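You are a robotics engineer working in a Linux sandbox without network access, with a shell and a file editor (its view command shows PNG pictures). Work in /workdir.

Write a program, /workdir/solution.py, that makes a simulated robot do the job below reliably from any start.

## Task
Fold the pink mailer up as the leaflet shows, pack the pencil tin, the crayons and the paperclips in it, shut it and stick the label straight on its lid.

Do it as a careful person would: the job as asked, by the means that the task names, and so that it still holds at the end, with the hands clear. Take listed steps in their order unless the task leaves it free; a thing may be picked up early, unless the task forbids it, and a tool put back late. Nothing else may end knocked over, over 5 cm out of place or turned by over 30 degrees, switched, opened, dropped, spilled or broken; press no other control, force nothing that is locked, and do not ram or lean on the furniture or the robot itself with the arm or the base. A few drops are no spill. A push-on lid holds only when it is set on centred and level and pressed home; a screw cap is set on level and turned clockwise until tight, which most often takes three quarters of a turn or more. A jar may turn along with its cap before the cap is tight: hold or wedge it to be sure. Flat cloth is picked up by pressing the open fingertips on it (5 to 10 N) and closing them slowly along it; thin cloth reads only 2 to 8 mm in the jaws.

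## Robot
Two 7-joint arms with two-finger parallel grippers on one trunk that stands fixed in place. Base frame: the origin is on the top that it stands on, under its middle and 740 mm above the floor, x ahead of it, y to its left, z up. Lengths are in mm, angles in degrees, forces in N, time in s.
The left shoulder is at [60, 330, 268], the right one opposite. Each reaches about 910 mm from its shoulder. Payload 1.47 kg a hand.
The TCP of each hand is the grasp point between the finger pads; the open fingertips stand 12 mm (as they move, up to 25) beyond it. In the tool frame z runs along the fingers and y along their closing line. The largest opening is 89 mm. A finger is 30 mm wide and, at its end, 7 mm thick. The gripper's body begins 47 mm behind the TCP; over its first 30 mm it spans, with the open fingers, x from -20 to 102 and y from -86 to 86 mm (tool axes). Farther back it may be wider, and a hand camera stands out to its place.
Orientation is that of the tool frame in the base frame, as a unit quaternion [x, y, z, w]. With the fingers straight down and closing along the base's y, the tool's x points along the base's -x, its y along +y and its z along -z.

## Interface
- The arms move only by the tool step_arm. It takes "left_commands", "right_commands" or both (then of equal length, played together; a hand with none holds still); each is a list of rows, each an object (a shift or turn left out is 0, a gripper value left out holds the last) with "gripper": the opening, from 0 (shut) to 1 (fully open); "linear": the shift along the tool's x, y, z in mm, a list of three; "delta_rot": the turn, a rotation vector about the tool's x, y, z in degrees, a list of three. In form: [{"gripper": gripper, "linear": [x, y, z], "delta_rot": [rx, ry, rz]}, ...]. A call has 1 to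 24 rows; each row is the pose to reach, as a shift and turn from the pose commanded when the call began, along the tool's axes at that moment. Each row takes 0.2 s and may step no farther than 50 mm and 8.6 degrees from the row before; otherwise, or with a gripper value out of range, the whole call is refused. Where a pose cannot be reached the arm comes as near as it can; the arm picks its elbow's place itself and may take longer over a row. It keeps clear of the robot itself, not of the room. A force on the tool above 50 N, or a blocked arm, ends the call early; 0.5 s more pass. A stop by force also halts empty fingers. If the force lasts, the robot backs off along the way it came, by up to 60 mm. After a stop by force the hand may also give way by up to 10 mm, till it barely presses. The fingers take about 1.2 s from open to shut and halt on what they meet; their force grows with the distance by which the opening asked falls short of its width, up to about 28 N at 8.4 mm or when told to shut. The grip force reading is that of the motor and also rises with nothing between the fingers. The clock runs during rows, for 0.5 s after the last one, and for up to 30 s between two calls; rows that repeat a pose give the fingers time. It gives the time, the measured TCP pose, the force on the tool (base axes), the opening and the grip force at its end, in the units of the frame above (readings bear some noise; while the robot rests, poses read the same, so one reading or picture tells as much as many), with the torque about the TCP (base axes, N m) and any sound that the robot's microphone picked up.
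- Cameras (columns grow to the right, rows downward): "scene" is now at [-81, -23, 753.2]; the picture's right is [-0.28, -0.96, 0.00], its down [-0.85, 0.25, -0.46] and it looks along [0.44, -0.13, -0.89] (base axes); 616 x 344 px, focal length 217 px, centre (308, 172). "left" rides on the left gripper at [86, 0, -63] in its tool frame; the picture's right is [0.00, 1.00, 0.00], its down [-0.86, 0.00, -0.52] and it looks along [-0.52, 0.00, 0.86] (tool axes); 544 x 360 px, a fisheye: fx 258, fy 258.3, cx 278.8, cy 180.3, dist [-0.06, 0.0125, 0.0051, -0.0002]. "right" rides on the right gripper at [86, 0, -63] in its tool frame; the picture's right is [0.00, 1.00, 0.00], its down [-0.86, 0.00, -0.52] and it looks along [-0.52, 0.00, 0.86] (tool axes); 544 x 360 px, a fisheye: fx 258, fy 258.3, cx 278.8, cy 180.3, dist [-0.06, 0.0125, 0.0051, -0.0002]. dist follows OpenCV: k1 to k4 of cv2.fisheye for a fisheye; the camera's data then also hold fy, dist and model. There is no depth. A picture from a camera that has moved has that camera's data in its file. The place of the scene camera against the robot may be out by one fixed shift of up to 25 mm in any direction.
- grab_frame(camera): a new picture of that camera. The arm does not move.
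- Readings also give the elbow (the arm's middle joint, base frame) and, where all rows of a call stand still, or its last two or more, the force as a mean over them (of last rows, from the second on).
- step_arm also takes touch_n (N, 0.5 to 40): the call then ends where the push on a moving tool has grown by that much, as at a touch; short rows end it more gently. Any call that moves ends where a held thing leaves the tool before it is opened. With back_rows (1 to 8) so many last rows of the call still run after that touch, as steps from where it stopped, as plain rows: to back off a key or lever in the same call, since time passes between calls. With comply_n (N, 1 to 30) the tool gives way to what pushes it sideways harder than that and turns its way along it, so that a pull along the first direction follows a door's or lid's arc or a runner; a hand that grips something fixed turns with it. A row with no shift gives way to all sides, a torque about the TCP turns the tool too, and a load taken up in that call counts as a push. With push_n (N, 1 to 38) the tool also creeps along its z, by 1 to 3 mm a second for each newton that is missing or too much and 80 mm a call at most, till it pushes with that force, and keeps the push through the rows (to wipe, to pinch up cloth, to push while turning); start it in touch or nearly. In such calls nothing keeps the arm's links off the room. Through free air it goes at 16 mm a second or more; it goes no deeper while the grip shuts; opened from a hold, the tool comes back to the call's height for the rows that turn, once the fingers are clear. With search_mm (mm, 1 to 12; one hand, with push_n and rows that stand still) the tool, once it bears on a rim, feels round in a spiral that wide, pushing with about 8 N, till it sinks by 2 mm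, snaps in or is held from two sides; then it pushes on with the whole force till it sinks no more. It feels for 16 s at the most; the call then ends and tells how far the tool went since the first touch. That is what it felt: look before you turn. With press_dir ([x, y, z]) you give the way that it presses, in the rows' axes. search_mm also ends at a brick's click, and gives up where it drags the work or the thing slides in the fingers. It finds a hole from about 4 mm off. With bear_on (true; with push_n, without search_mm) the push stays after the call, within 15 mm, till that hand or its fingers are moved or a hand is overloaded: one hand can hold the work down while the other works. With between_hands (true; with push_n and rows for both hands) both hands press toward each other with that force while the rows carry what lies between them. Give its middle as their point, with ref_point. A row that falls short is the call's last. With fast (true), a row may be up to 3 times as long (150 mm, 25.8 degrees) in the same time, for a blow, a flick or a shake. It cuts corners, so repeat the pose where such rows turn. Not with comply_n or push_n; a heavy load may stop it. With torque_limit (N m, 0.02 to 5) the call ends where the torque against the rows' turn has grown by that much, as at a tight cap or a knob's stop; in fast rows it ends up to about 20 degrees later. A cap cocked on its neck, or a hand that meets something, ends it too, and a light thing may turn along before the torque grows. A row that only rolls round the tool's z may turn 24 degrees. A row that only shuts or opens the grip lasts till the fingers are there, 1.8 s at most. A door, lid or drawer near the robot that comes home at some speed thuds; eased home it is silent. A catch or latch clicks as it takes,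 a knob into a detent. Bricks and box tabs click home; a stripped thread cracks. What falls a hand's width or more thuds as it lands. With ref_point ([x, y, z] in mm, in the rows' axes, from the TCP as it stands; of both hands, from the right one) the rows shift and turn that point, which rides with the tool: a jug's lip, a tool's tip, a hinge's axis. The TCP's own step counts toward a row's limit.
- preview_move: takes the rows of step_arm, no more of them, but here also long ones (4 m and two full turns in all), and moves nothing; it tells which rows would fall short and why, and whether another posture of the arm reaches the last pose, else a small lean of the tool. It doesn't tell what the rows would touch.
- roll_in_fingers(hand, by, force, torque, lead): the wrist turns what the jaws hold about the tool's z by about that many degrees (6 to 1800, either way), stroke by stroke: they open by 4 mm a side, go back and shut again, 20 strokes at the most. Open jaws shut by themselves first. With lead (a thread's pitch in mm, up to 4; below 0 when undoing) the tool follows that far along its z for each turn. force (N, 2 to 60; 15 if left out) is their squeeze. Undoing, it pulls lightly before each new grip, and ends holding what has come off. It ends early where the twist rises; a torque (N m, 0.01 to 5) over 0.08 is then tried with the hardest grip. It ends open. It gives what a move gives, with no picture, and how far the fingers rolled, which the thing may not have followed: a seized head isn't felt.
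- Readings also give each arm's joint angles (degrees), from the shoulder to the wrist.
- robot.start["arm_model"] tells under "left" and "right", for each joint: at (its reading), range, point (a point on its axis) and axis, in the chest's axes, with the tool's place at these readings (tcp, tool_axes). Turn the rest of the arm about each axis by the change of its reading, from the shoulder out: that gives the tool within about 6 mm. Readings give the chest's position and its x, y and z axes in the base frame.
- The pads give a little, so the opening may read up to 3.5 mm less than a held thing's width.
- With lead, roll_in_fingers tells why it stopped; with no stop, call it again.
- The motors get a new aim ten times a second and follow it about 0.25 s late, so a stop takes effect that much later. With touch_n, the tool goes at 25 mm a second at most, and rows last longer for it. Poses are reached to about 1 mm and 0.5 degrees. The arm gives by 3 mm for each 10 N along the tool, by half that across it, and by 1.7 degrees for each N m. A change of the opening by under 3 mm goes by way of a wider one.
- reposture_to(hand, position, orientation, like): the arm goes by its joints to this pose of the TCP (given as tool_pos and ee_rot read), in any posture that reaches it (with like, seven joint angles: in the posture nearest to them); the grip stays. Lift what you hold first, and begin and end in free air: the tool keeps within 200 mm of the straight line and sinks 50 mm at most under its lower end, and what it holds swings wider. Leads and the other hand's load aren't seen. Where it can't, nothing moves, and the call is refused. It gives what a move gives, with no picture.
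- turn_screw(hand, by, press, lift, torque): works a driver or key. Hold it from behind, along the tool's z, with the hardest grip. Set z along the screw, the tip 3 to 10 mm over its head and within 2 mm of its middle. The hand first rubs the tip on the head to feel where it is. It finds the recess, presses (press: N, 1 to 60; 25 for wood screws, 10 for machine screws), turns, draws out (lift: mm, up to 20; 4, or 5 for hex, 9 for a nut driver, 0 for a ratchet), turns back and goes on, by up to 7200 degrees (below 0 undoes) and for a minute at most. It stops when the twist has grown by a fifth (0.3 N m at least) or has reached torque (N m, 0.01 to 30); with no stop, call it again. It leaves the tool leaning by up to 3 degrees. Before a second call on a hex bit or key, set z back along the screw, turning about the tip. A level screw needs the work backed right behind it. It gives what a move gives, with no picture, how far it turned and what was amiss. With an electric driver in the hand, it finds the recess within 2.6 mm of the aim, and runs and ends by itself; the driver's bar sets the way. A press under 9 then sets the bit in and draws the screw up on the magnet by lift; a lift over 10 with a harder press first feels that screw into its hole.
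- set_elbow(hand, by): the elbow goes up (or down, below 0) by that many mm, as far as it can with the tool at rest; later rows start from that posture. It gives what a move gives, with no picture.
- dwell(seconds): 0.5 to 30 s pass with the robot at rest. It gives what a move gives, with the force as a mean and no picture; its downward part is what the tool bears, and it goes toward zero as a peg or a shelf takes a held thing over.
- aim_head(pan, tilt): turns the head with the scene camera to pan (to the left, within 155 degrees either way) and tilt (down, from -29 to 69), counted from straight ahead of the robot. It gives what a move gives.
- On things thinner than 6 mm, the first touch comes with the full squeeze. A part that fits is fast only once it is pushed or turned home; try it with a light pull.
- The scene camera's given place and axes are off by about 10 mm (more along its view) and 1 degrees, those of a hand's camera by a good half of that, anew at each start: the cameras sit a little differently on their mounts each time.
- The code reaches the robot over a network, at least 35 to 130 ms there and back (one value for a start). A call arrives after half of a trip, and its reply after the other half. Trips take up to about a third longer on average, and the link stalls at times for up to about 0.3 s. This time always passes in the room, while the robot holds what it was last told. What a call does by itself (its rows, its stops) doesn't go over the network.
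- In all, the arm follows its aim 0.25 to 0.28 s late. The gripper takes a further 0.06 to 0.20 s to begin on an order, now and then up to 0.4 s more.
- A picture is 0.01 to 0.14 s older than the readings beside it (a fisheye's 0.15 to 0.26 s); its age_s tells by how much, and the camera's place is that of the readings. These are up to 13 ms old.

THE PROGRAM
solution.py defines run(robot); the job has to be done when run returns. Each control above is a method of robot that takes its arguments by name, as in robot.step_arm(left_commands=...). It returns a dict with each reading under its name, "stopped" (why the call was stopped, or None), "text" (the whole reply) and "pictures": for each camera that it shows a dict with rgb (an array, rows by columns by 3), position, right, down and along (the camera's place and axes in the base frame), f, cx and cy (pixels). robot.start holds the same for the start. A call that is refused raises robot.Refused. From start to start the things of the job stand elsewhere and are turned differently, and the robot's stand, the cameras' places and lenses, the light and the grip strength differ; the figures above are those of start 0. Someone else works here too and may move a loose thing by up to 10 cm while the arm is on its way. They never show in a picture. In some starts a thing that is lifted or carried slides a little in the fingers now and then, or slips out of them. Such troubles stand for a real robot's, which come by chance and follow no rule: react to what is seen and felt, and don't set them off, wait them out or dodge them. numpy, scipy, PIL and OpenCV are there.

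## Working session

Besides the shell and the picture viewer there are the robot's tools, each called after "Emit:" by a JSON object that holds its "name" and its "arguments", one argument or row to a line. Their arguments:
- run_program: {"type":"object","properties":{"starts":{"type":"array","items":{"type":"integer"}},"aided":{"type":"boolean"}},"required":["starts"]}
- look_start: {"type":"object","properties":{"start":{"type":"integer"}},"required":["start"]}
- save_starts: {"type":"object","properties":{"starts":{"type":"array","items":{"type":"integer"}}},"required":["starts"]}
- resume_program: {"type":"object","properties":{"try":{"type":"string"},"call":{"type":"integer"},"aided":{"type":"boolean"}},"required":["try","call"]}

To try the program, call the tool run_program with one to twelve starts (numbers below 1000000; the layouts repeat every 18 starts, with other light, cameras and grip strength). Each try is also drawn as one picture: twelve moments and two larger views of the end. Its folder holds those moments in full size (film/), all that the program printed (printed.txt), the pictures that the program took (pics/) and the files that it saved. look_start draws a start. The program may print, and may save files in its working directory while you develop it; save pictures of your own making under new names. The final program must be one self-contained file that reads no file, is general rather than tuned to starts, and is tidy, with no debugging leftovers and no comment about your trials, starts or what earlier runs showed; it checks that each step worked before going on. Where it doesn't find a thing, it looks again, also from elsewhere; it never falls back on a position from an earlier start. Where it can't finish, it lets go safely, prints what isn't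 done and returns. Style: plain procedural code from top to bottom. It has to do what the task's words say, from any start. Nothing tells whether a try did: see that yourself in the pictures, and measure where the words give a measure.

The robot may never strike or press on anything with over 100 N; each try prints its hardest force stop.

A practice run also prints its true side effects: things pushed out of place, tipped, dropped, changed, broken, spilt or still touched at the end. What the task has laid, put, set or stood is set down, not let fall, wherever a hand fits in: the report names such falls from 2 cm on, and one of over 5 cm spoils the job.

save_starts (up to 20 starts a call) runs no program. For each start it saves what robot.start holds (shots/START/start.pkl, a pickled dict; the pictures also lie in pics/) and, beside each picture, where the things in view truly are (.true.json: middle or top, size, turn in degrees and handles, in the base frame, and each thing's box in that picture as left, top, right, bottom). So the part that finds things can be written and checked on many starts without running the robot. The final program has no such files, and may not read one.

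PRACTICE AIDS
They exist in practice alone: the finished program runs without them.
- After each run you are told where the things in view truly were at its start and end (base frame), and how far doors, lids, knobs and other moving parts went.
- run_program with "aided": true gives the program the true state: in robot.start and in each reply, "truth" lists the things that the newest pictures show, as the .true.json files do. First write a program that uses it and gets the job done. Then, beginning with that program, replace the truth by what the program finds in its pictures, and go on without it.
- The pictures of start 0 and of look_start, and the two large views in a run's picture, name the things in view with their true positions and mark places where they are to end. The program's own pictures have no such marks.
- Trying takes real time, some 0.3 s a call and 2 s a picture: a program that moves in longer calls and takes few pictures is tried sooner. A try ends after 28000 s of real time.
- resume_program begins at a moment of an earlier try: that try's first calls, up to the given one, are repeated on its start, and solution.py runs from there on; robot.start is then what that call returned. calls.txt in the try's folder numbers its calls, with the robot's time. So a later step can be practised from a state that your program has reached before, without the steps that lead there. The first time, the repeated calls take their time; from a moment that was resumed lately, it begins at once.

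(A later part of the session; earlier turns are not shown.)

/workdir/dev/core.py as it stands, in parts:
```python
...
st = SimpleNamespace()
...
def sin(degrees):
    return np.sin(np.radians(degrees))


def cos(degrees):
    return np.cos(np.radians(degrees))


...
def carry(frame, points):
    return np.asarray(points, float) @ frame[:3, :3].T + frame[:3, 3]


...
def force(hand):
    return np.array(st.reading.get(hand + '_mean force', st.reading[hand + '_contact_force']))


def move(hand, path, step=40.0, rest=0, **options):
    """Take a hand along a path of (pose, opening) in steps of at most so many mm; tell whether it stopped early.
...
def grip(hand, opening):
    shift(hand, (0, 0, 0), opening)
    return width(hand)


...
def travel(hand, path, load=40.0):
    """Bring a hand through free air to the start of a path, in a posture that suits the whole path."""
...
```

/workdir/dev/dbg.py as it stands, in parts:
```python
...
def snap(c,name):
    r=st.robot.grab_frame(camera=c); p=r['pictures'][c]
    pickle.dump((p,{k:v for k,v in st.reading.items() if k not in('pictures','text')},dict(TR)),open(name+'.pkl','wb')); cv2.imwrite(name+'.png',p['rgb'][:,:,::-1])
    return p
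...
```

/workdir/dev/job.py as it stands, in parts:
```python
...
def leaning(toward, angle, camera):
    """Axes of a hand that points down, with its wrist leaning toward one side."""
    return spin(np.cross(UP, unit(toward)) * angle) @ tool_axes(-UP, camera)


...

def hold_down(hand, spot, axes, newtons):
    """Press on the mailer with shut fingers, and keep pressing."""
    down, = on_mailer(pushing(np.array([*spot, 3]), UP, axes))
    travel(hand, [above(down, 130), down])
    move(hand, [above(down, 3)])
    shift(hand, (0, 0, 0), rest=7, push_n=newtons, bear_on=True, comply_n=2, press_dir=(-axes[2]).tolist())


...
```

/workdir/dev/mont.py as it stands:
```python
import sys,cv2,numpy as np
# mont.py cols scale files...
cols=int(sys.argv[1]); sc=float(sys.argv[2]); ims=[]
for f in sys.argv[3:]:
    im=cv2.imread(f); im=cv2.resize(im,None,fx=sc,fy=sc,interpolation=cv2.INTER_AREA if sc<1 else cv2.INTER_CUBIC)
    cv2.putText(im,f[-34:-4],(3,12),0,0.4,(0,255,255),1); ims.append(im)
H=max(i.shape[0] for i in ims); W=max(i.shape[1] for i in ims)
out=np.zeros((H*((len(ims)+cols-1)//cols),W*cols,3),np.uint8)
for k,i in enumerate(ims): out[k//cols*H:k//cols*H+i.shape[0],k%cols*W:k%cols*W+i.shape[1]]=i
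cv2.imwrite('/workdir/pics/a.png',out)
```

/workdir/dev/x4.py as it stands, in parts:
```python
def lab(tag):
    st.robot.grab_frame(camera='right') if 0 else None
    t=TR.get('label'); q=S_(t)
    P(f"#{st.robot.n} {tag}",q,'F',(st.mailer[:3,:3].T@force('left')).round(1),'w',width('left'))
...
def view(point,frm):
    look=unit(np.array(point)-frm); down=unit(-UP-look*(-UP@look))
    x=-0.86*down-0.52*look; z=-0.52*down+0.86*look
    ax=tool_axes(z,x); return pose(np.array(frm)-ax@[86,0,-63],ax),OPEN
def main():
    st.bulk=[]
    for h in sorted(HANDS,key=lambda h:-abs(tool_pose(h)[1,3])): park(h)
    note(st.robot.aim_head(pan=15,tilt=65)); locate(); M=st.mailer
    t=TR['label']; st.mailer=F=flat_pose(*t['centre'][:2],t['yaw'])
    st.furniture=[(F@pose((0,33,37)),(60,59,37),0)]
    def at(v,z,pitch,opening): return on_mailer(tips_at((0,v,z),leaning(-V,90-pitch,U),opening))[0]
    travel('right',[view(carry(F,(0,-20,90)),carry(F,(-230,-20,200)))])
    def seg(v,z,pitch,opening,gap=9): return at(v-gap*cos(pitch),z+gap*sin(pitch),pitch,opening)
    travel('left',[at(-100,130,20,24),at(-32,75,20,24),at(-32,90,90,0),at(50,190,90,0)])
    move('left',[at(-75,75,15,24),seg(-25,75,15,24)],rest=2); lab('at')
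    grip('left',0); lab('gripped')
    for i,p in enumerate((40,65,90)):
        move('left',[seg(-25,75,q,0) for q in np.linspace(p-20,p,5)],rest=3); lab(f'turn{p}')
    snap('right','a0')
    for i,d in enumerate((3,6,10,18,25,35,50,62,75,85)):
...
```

View /workdir/pics/a.png

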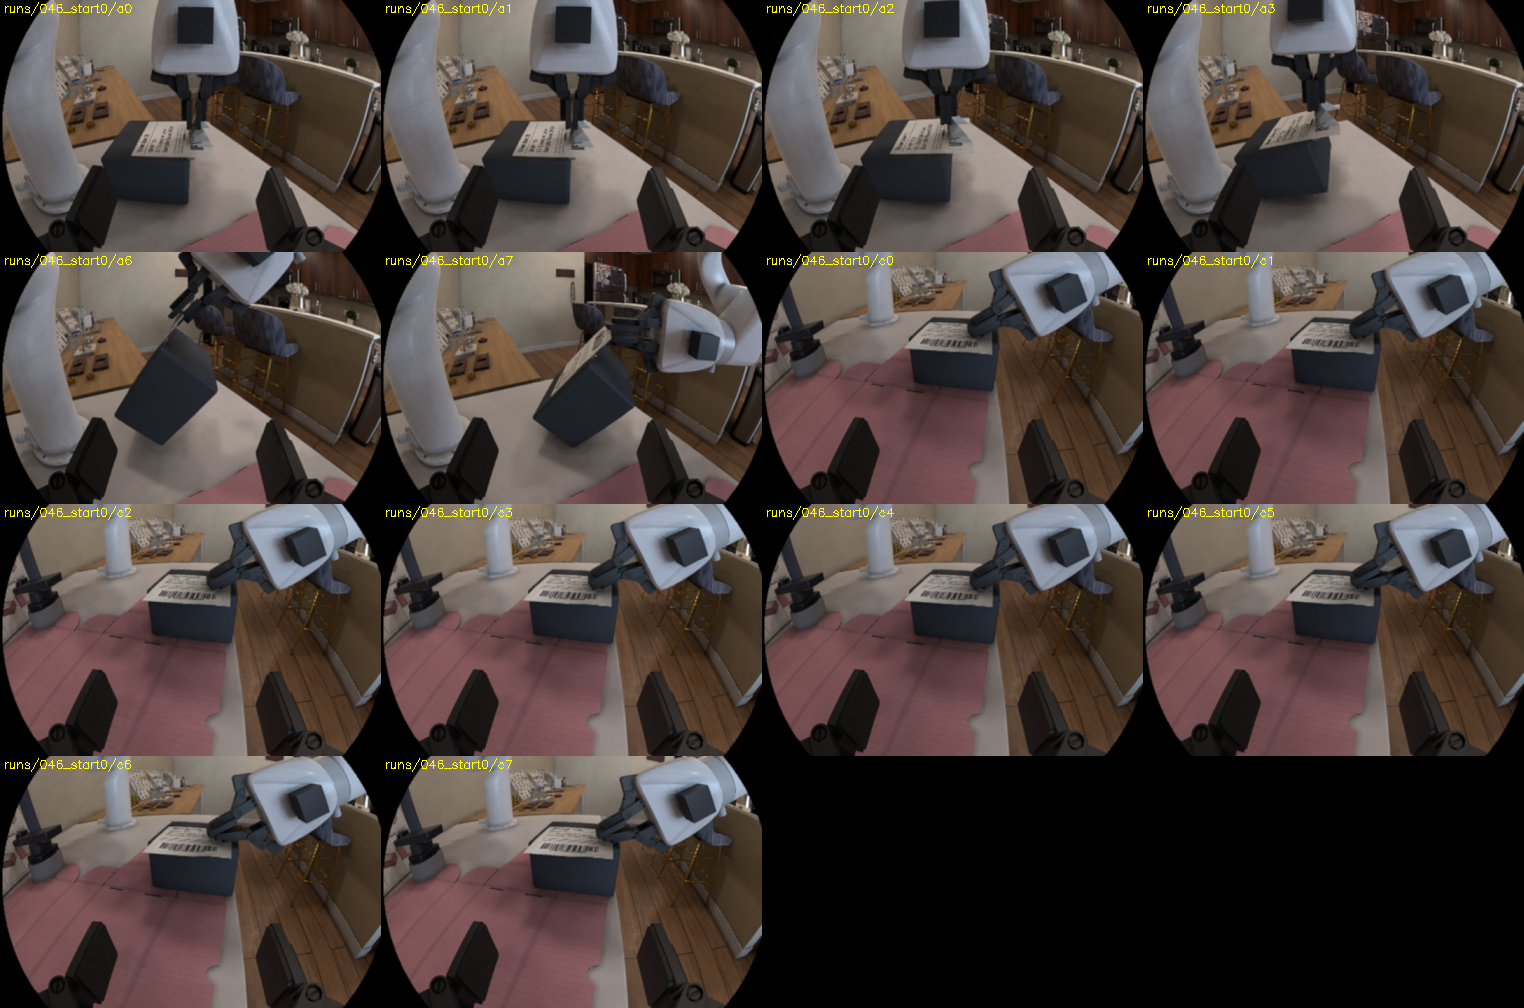

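```bash
cd /workdir && python - <<'E'
s=open('dev/x4.py').read()
a=s.index("    travel('right',[view(carry(F")
s=s[:a]+'''    var={-53:0,-67:1,-3:2,0:3}[int(st.robot.start['left_tool_pos'][1])]
    def seg(v,z,pitch,opening,gap=17): return at(v-gap*cos(pitch),z+gap*sin(pitch),pitch,opening)
    def go(path,tag,lim=9):
        for i,w in enumerate(path):
            move('left',[w],step=4,rest=3); lab(f'{tag}{i}')
            if i%2: snap('right',f'{tag}{i}')
            if np.linalg.norm(force('left'))>lim: return
    if var==1: hold_down('right',(-40,72),leaning(-U,45,-V),30,75)
    else: travel('right',[view(carry(F,(0,-20,90)),carry(F,(-230,-20,200)))])
    travel('left',[at(-100,130,10,24),at(-32,75,0,24),at(-32,90,90,0),at(30,150,90,0)])
    move('left',[at(-75,77,3,24),seg(-17,76,3,24)],rest=2); lab('at')
    if var==2:
        go([seg(-17,76+z,3,24) for z in (10,13,16,19,22,26,30,34)],'a'); return
    grip('left',0); lab('gripped')
    if var==0: go([seg(-17-d,76.5,3,0) for d in (1,2,4,6,9,13,20,30,50,80)],'a',12)
    if var==1:
        go([seg(-17,77,p,0) for p in (15,30,45,60,75,90)],'a',40)
        go([seg(-17+v,77+z,90,0) for v,z in ((0,3),(0,6),(1,9),(2,12),(4,16),(8,22),(14,28),(25,34),(33,42),(36,52),(45,65),(55,75))],'c',40)
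'''
open('dev/x4.py','w').write(s)
s=open('dev/job.py').read()
s=s.replace("def hold_down(hand, spot, axes, newtons):","def hold_down(hand, spot, axes, newtons, z=3):").replace("np.array([*spot, 3])","np.array([*spot, z])")
open('dev/job.py','w').write(s)
E
./b core job dbg x4; python dev/fake.py 18 | cut -c1-150 | head -6
```

```text
18:01:37
park right [ 400. -363.  340.] [ -5. -27.  -0. 124.  -0.  83.  -5.] margin 60
park left [400. 363. 340.] [ -5. -27.  -0. 124.  -0.  83.  -5.] margin 60
hold_down right [176. 269. 227.] [ 55.  29.  49. 101. 102. -43.  -5.] margin 43
main left [376. 228. 134.] [ 23.  48.  -0.  84.  -7. 128.  85.] margin 14
#13 at ([0.0, -0.0, 75.0], 62.0, 0, [74.0, 76.0], [100.0, 100.0, 0.0], True) F [  0. -12.   0.] w 24.0
#14 gripped ([0.0, -0.0, 75.0], 62.0, 0, [74.0, 76.0], [100.0, 100.0, 0.0], True) F [  0. -12.   0.] w 3
```

Emit:
{"name": "run_program", "arguments": {
  "starts": [0,18,36],
  "aided": true
}}

```text
start 0: the program ran to its end; ended at 32 s after 19 calls; force stops 0; side effects: order label is still touched; picture: runs/047_start0/film.png
truly, at the start (base frame, mm): pink mailer middle [274.0, -97.0, 2.0], turned 91.0 degrees; pencil tin middle [30.0, -553.0, 8.0], turned -59.0 degrees; pink mailer inside top [270.0, -97.0, 3.0], turned 91.0 degrees; crayons middle [338.0, -481.0, 9.0], turned -88.0 degrees; paperclips middle [189.0, -430.0, 8.0], turned 61.0 degrees; label middle [266.0, 286.0, 75.0], turned 62.0 degrees; pink mailer front wall middle [376.0, -94.0, 2.0], turned to 0.0 degrees (shut 90.0, open 0.0); pink mailer right front ear middle [371.0, 39.0, 2.0], turned to -0.0 degrees (shut 90.0, open 0.0); pink mailer right outer wall middle [271.0, 49.0, 2.0], turned to -0.0 degrees (shut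 90.0, open 0.0); pink mailer left front ear middle [378.0, -228.0, 2.0], turned to -0.0 degrees (shut 90.0, open 0.0); pink mailer right wall top middle [270.0, 90.0, 2.0], turned to 0.0 degrees (shut 90.0, open 0.0); pink mailer right inner wall middle [269.0, 130.0, 2.0], turned to 0.0 degrees (shut 90.0, open 0.0); pink mailer left outer wall middle [278.0, -243.0, 2.0], turned to -0.0 degrees (shut 90.0, open 0.0); pink mailer back wall middle [173.0, -100.0, 2.0], turned to -0.0 degrees (shut 90.0, open 0.0); pink mailer right back ear middle [171.0, 34.0, 2.0], turned to 0.0 degrees (shut 90.0, open 0.0); pink mailer left wall top middle [279.0, -284.0, 2.0], turned to 0.0 degrees (shut 90.0, open 0.0)
truly, at the end (base frame, mm): pink mailer middle [274.0, -97.0, 2.0], turned 91.0 degrees; pencil tin middle [30.0, -553.0, 8.0], turned -59.0 degrees; pink mailer inside top [270.0, -97.0, 3.0], turned 91.0 degrees; crayons middle [338.0, -481.0, 9.0], turned -88.0 degrees; paperclips middle [189.0, -430.0, 8.0], turned 61.0 degrees; label middle [267.0, 285.0, 76.0], turned 62.0 degrees; label feeder middle [238.0, 301.0, 38.0], turned 62.0 degrees; pink mailer right inner wall middle [269.0, 130.0, 2.0], turned to 0.0 degrees (shut 90.0, open 0.0); pink mailer right wall top middle [270.0, 90.0, 2.0], turned to 0.0 degrees (shut 90.0, open 0.0); pink mailer right outer wall middle [271.0, 49.0, 2.0], turned to -0.0 degrees (shut 90.0, open 0.0); pink mailer right back ear middle [171.0, 34.0, 2.0], turned to 0.0 degrees (shut 90.0, open 0.0); pink mailer right lid wing middle [70.0, 23.0, 2.0], turned to 0.0 degrees (shut 90.0, open 0.0); pink mailer right front ear middle [371.0, 39.0, 2.0], turned to -0.0 degrees (shut 90.0, open 0.0); pink mailer back wall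 middle [173.0, -100.0, 2.0], turned to -0.0 degrees (shut 90.0, open 0.0); pink mailer lid middle [73.0, -102.0, 2.0], turned to -0.0 degrees (shut 90.0, open 0.0); pink mailer front wall middle [376.0, -94.0, 2.0], turned to 0.0 degrees (shut 90.0, open 0.0)
truly, parts that move: pink mailer front wall turns from 90 (shut) to 0 (open) degrees: 0 at the start, 0 to 0 on the way, 0 at the end; pink mailer right front ear turns from 90 (shut) to 0 (open) degrees: -0 at the start, -0 to -0 on the way, -0 at the end; pink mailer right outer wall turns from 90 (shut) to 0 (open) degrees: -0 at the start, -0 to -0 on the way, -0 at the end; pink mailer left front ear turns from 90 (shut) to 0 (open) degrees: -0 at the start, -0 to -0 on the way, -0 at the end; pink mailer right wall top turns from 90 (shut) to 0 (open) degrees: 0 at the start, 0 to 0 on the way, 0 at the end; pink mailer right inner wall turns from 90 (shut) to 0 (open) degrees: 0 at the start, 0 to 0 on the way, 0 at the end; pink mailer left outer wall turns from 90 (shut) to 0 (open) degrees: -0 at the start, -0 to -0 on the way, -0 at the end; pink mailer back wall turns from 90 (shut) to 0 (open) degrees: -0 at the start, -0 to -0 on the way, -0 at the end

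start 18: the program ran to its end; ended at 33 s after 22 calls; force stops 0; side effects: none; picture: runs/047_start18/film.png
truly, at the start (base frame, mm): pink mailer middle [274.0, -97.0, 2.0], turned 91.0 degrees; pencil tin middle [30.0, -553.0, 8.0], turned -59.0 degrees; pink mailer inside top [270.0, -97.0, 3.0], turned 91.0 degrees; crayons middle [338.0, -481.0, 9.0], turned -88.0 degrees; paperclips middle [188.0, -430.0, 8.0], turned 61.0 degrees; label middle [266.0, 286.0, 75.0], turned 62.0 degrees; pink mailer front wall middle [376.0, -94.0, 2.0], turned to 0.0 degrees (shut 90.0, open 0.0); pink mailer right front ear middle [371.0, 39.0, 2.0], turned to -0.0 degrees (shut 90.0, open 0.0); pink mailer left front ear middle [378.0, -228.0, 2.0], turned to -0.0 degrees (shut 90.0, open 0.0); pink mailer right outer wall middle [271.0, 49.0, 2.0], turned to -0.0 degrees (shut 90.0, open 0.0); pink mailer right wall top middle [270.0, 90.0, 2.0], turned to 0.0 degrees (shut 90.0, open 0.0); pink mailer left outer wall middle [278.0, -243.0, 2.0], turned to -0.0 degrees (shut 90.0, open 0.0); pink mailer right inner wall middle [269.0, 130.0, 2.0], turned to 0.0 degrees (shut 90.0, open 0.0); pink mailer left wall top middle [279.0, -284.0, 2.0], turned to 0.0 degrees (shut 90.0, open 0.0); pink mailer back wall middle [173.0, -100.0, 2.0], turned to -0.0 degrees (shut 90.0, open 0.0); pink mailer right back ear middle [171.0, 34.0, 2.0], turned to 0.0 degrees (shut 90.0, open 0.0)
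truly, at the end (base frame, mm): pink mailer middle [274.0, -97.0, 2.0], turned 91.0 degrees; pencil tin middle [30.0, -553.0, 8.0], turned -59.0 degrees; pink mailer inside top [270.0, -97.0, 3.0], turned 91.0 degrees; crayons middle [338.0, -481.0, 9.0], turned -88.0 degrees; paperclips middle [188.0, -430.0, 8.0], turned 61.0 degrees; label middle [266.0, 286.0, 75.0], turned 62.0 degrees; label feeder middle [237.0, 301.0, 38.0], turned 62.0 degrees; pink mailer right inner wall middle [269.0, 130.0, 2.0], turned to 0.0 degrees (shut 90.0, open 0.0)
truly, parts that move: pink mailer front wall turns from 90 (shut) to 0 (open) degrees: 0 at the start, 0 to 0 on the way, 0 at the end; pink mailer right front ear turns from 90 (shut) to 0 (open) degrees: -0 at the start, -0 to -0 on the way, -0 at the end; pink mailer left front ear turns from 90 (shut) to 0 (open) degrees: -0 at the start, -0 to -0 on the way, -0 at the end; pink mailer right outer wall turns from 90 (shut) to 0 (open) degrees: -0 at the start, -0 to -0 on the way, -0 at the end; pink mailer right wall top turns from 90 (shut) to 0 (open) degrees: 0 at the start, 0 to 0 on the way, 0 at the end; pink mailer left outer wall turns from 90 (shut) to 0 (open) degrees: -0 at the start, -0 to -0 on the way, -0 at the end; pink mailer right inner wall turns from 90 (shut) to 0 (open) degrees: 0 at the start, 0 to 0 on the way, 0 at the end; pink mailer left wall top turns from 90 (shut) to 0 (open) degrees: 0 at the start, 0 to 0 on the way, 0 at the end

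start 36: the program ran to its end; ended at 37 s after 23 calls; force stops 0; side effects: order label is still touched; picture: runs/047_start36/film.png
truly, at the start (base frame, mm): pink mailer middle [274.0, -97.0, 2.0], turned 91.0 degrees; pencil tin middle [30.0, -553.0, 8.0], turned -59.0 degrees; pink mailer inside top [270.0, -97.0, 3.0], turned 91.0 degrees; crayons middle [338.0, -481.0, 9.0], turned -88.0 degrees; paperclips middle [189.0, -430.0, 8.0], turned 61.0 degrees; label middle [266.0, 286.0, 75.0], turned 62.0 degrees; pink mailer right front ear middle [371.0, 39.0, 2.0], turned to -0.0 degrees (shut 90.0, open 0.0); pink mailer front wall middle [376.0, -94.0, 2.0], turned to 0.0 degrees (shut 90.0, open 0.0); pink mailer right outer wall middle [271.0, 49.0, 2.0], turned to -0.0 degrees (shut 90.0, open 0.0); pink mailer right wall top middle [270.0, 90.0, 2.0], turned to 0.0 degrees (shut 90.0, open 0.0); pink mailer right inner wall middle [269.0, 130.0, 2.0], turned to 0.0 degrees (shut 90.0, open 0.0); pink mailer left front ear middle [378.0, -228.0, 2.0], turned to -0.0 degrees (shut 90.0, open 0.0); pink mailer right back ear middle [171.0, 34.0, 2.0], turned to 0.0 degrees (shut 90.0, open 0.0); pink mailer left outer wall middle [278.0, -243.0, 2.0], turned to -0.0 degrees (shut 90.0, open 0.0); pink mailer back wall middle [173.0, -100.0, 2.0], turned to -0.0 degrees (shut 90.0, open 0.0); pink mailer left wall top middle [279.0, -284.0, 2.0], turned to 0.0 degrees (shut 90.0, open 0.0)
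truly, at the end (base frame, mm): pink mailer middle [274.0, -97.0, 2.0], turned 91.0 degrees; pencil tin middle [30.0, -553.0, 8.0], turned -59.0 degrees; pink mailer inside top [270.0, -97.0, 3.0], turned 91.0 degrees; crayons middle [338.0, -481.0, 9.0], turned -88.0 degrees; paperclips middle [189.0, -430.0, 8.0], turned 61.0 degrees; label middle [266.0, 286.0, 88.0], turned 62.0 degrees; label feeder middle [237.0, 301.0, 38.0], turned 62.0 degrees; pink mailer right inner wall middle [269.0, 130.0, 2.0], turned to 0.0 degrees (shut 90.0, open 0.0); pink mailer right wall top middle [270.0, 90.0, 2.0], turned to 0.0 degrees (shut 90.0, open 0.0); pink mailer right outer wall middle [271.0, 49.0, 2.0], turned to -0.0 degrees (shut 90.0, open 0.0); pink mailer right back ear middle [171.0, 34.0, 2.0], turned to 0.0 degrees (shut 90.0, open 0.0); pink mailer right lid wing middle [70.0, 23.0, 2.0], turned to 0.0 degrees (shut 90.0, open 0.0); pink mailer right front ear middle [371.0, 39.0, 2.0], turned to -0.0 degrees (shut 90.0, open 0.0); pink mailer back wall middle [173.0, -100.0, 2.0], turned to -0.0 degrees (shut 90.0, open 0.0); pink mailer lid middle [73.0, -102.0, 2.0], turned to -0.0 degrees (shut 90.0, open 0.0); pink mailer front wall middle [376.0, -94.0, 2.0], turned to 0.0 degrees (shut 90.0, open 0.0)
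truly, parts that move: pink mailer right front ear turns from 90 (shut) to 0 (open) degrees: -0 at the start, -0 to -0 on the way, -0 at the end; pink mailer front wall turns from 90 (shut) to 0 (open) degrees: 0 at the start, 0 to 0 on the way, 0 at the end; pink mailer right outer wall turns from 90 (shut) to 0 (open) degrees: -0 at the start, -0 to -0 on the way, -0 at the end; pink mailer right wall top turns from 90 (shut) to 0 (open) degrees: 0 at the start, 0 to 0 on the way, 0 at the end; pink mailer right inner wall turns from 90 (shut) to 0 (open) degrees: 0 at the start, 0 to 0 on the way, 0 at the end; pink mailer left front ear turns from 90 (shut) to 0 (open) degrees: -0 at the start, -0 to -0 on the way, -0 at the end; pink mailer right back ear turns from 90 (shut) to 0 (open) degrees: 0 at the start, 0 to 0 on the way, 0 at the end; pink mailer left outer wall turns from 90 (shut) to 0 (open) degrees: -0 at the start, -0 to -0 on the way, -0 at the end
```

```bash
cd /workdir && ./o +1 '*' 200 | sed 's/, \[100, 100, 0\], True//'; python dev/mont.py 4 0.7 runs/047_start0/a[15].png runs/047_start36/a[37].png runs/047_start18/a5.png runs/047_start18/c*.png
```

```text
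18:03
runs/047_start0
#11 at ([0, -0, 75], 62, 0, [74, 76]) F [-0.2  0.4 -0] w 24.2
#12 gripped ([0, -0, 76], 62, 0, [74, 78]) F [-0.   0.   0] w 0.4
#13 a0 ([0, -0, 76], 62, 0, [74, 78]) F [-1.1  1.8 -0] w 0.4
#14 a1 ([0, -0, 76], 62, 0, [74, 78]) F [-1.9  2.   0. ] w 0.4
#16 a2 ([0, -0, 76], 62, 0, [74, 78]) F [-1.9  7.2 -0] w 0.4
#17 a3 ([0, -0, 76], 62, 0, [74, 78]) F [-2.  10.4  0. ] w 0.4
#19 a4 ([-0, -1, 76], 62, 0, [74, 78]) F [-1.4 13.7  0. ] w 0.4
end 31.6 real 38 cpu 1
runs/047_start18
  #8 REFUSED reposture_to it found no way there; nothing moved [176. 269. 227.] [ 55.  29.  49. 101. 102. -43.  -5.]
  #10 REFUSED reposture_to it found no way there; nothing moved [176. 269. 227.] [ 55.  29.  49. 101. 102. -43.  -5.]
  #14 REFUSED reposture_to it found no way there; nothing moved [176. 269. 227.] [ 55.  29.  49. 101. 102. -43.  -5.]
  #17 REFUSED reposture_to it found no way there; nothing moved [176. 269. 227.] [ 55.  29.  49. 101. 102. -43.  -5.]
  #20 REFUSED reposture_to it found no way there; nothing moved [176. 269. 227.] [ 55.  29.  49. 101. 102. -43.  -5.]
  #22 REFUSED reposture_to it found no way there; nothing moved [176. 269. 227.] [ 55.  29.  49. 101. 102. -43.  -5.]
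Traceback (most recent call last):
  File "solution.py", line 722, in run
    try: main()
         ~~~~^^
  File "solution.py", line 787, in main
    if var==1: hold_down('right',(-40,72),leaning(-U,45,-V),30,75)
               ~~~~~~~~~^^^^^^^^^^^^^^^^^^^^^^^^^^^^^^^^^^^^^^^^^^
  File "solution.py", line 391, in hold_down
    travel(hand, [above(down, 130), down])
    ~~~~~~^^^^^^^^^^^^^^^^^^^^^^^^^^^^^^^^
  File "solution.py", line 341, in travel
    raise Failed(f'the {hand} arm found no way to its work')
<run_path>.Failed: the right arm found no way to its work

end 32.7 real 34 cpu 1
runs/047_start36
#11 at ([0, -0, 75], 62, 0, [74, 76]) F [-0.2  0.2 -0] w 24.0
#12 a0 ([0, -0, 75], 62, 0, [74, 76]) F [ 0.   0.3 -0] w 24.0
#13 a1 ([0, -0, 77], 62, 0, [74, 80]) F [ 0.  -0.3  0] w 24.0
#15 a2 ([0, -0, 79], 62, 0, [74, 84]) F [0.4 0.2 0] w 24.0
#16 a3 ([0, -0, 81], 62, 0, [74, 89]) F [ 0.3 -0.2 -0. ] w 24.0
#18 a4 ([0, -0, 83], 62, 0, [74, 92]) F [-0.2 -0.1 -0] w 24.0
#19 a5 ([0, -0, 85], 62, 0, [74, 96]) F [0.  0.  0] w 24.0
#21 a6 ([0, -0, 87], 62, 0, [74, 99]) F [-0.   0.1  0] w 24.0
#22 a7 ([0, -0, 88], 62, 0, [74, 102]) F [-0.2 -0.1 -0. ] w 24.0
end 37.2 real 46 cpu 1[ WARN:0@0.028] global loadsave.cpp:275 findDecoder imread_('runs/047_start18/a5.png'): can't open/read file: check file path/integrity
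Traceback (most recent call last):
  File "/workdir/dev/mont.py", line 5, in <module>
    im=cv2.imread(f); im=cv2.resize(im,None,fx=sc,fy=sc,interpolation=cv2.INTER_AREA if sc<1 else cv2.INTER_CUBIC)
                         ~~~~~~~~~~^^^^^^^^^^^^^^^^^^^^^^^^^^^^^^^^^^^^^^^^^^^^^^^^^^^^^^^^^^^^^^^^^^^^^^^^^^^^^^^
cv2.error: OpenCV(4.12.0) /io/opencv/modules/imgproc/src/resize.cpp:4208: error: (-215:Assertion failed) !ssize.empty() in function 'resize'
```

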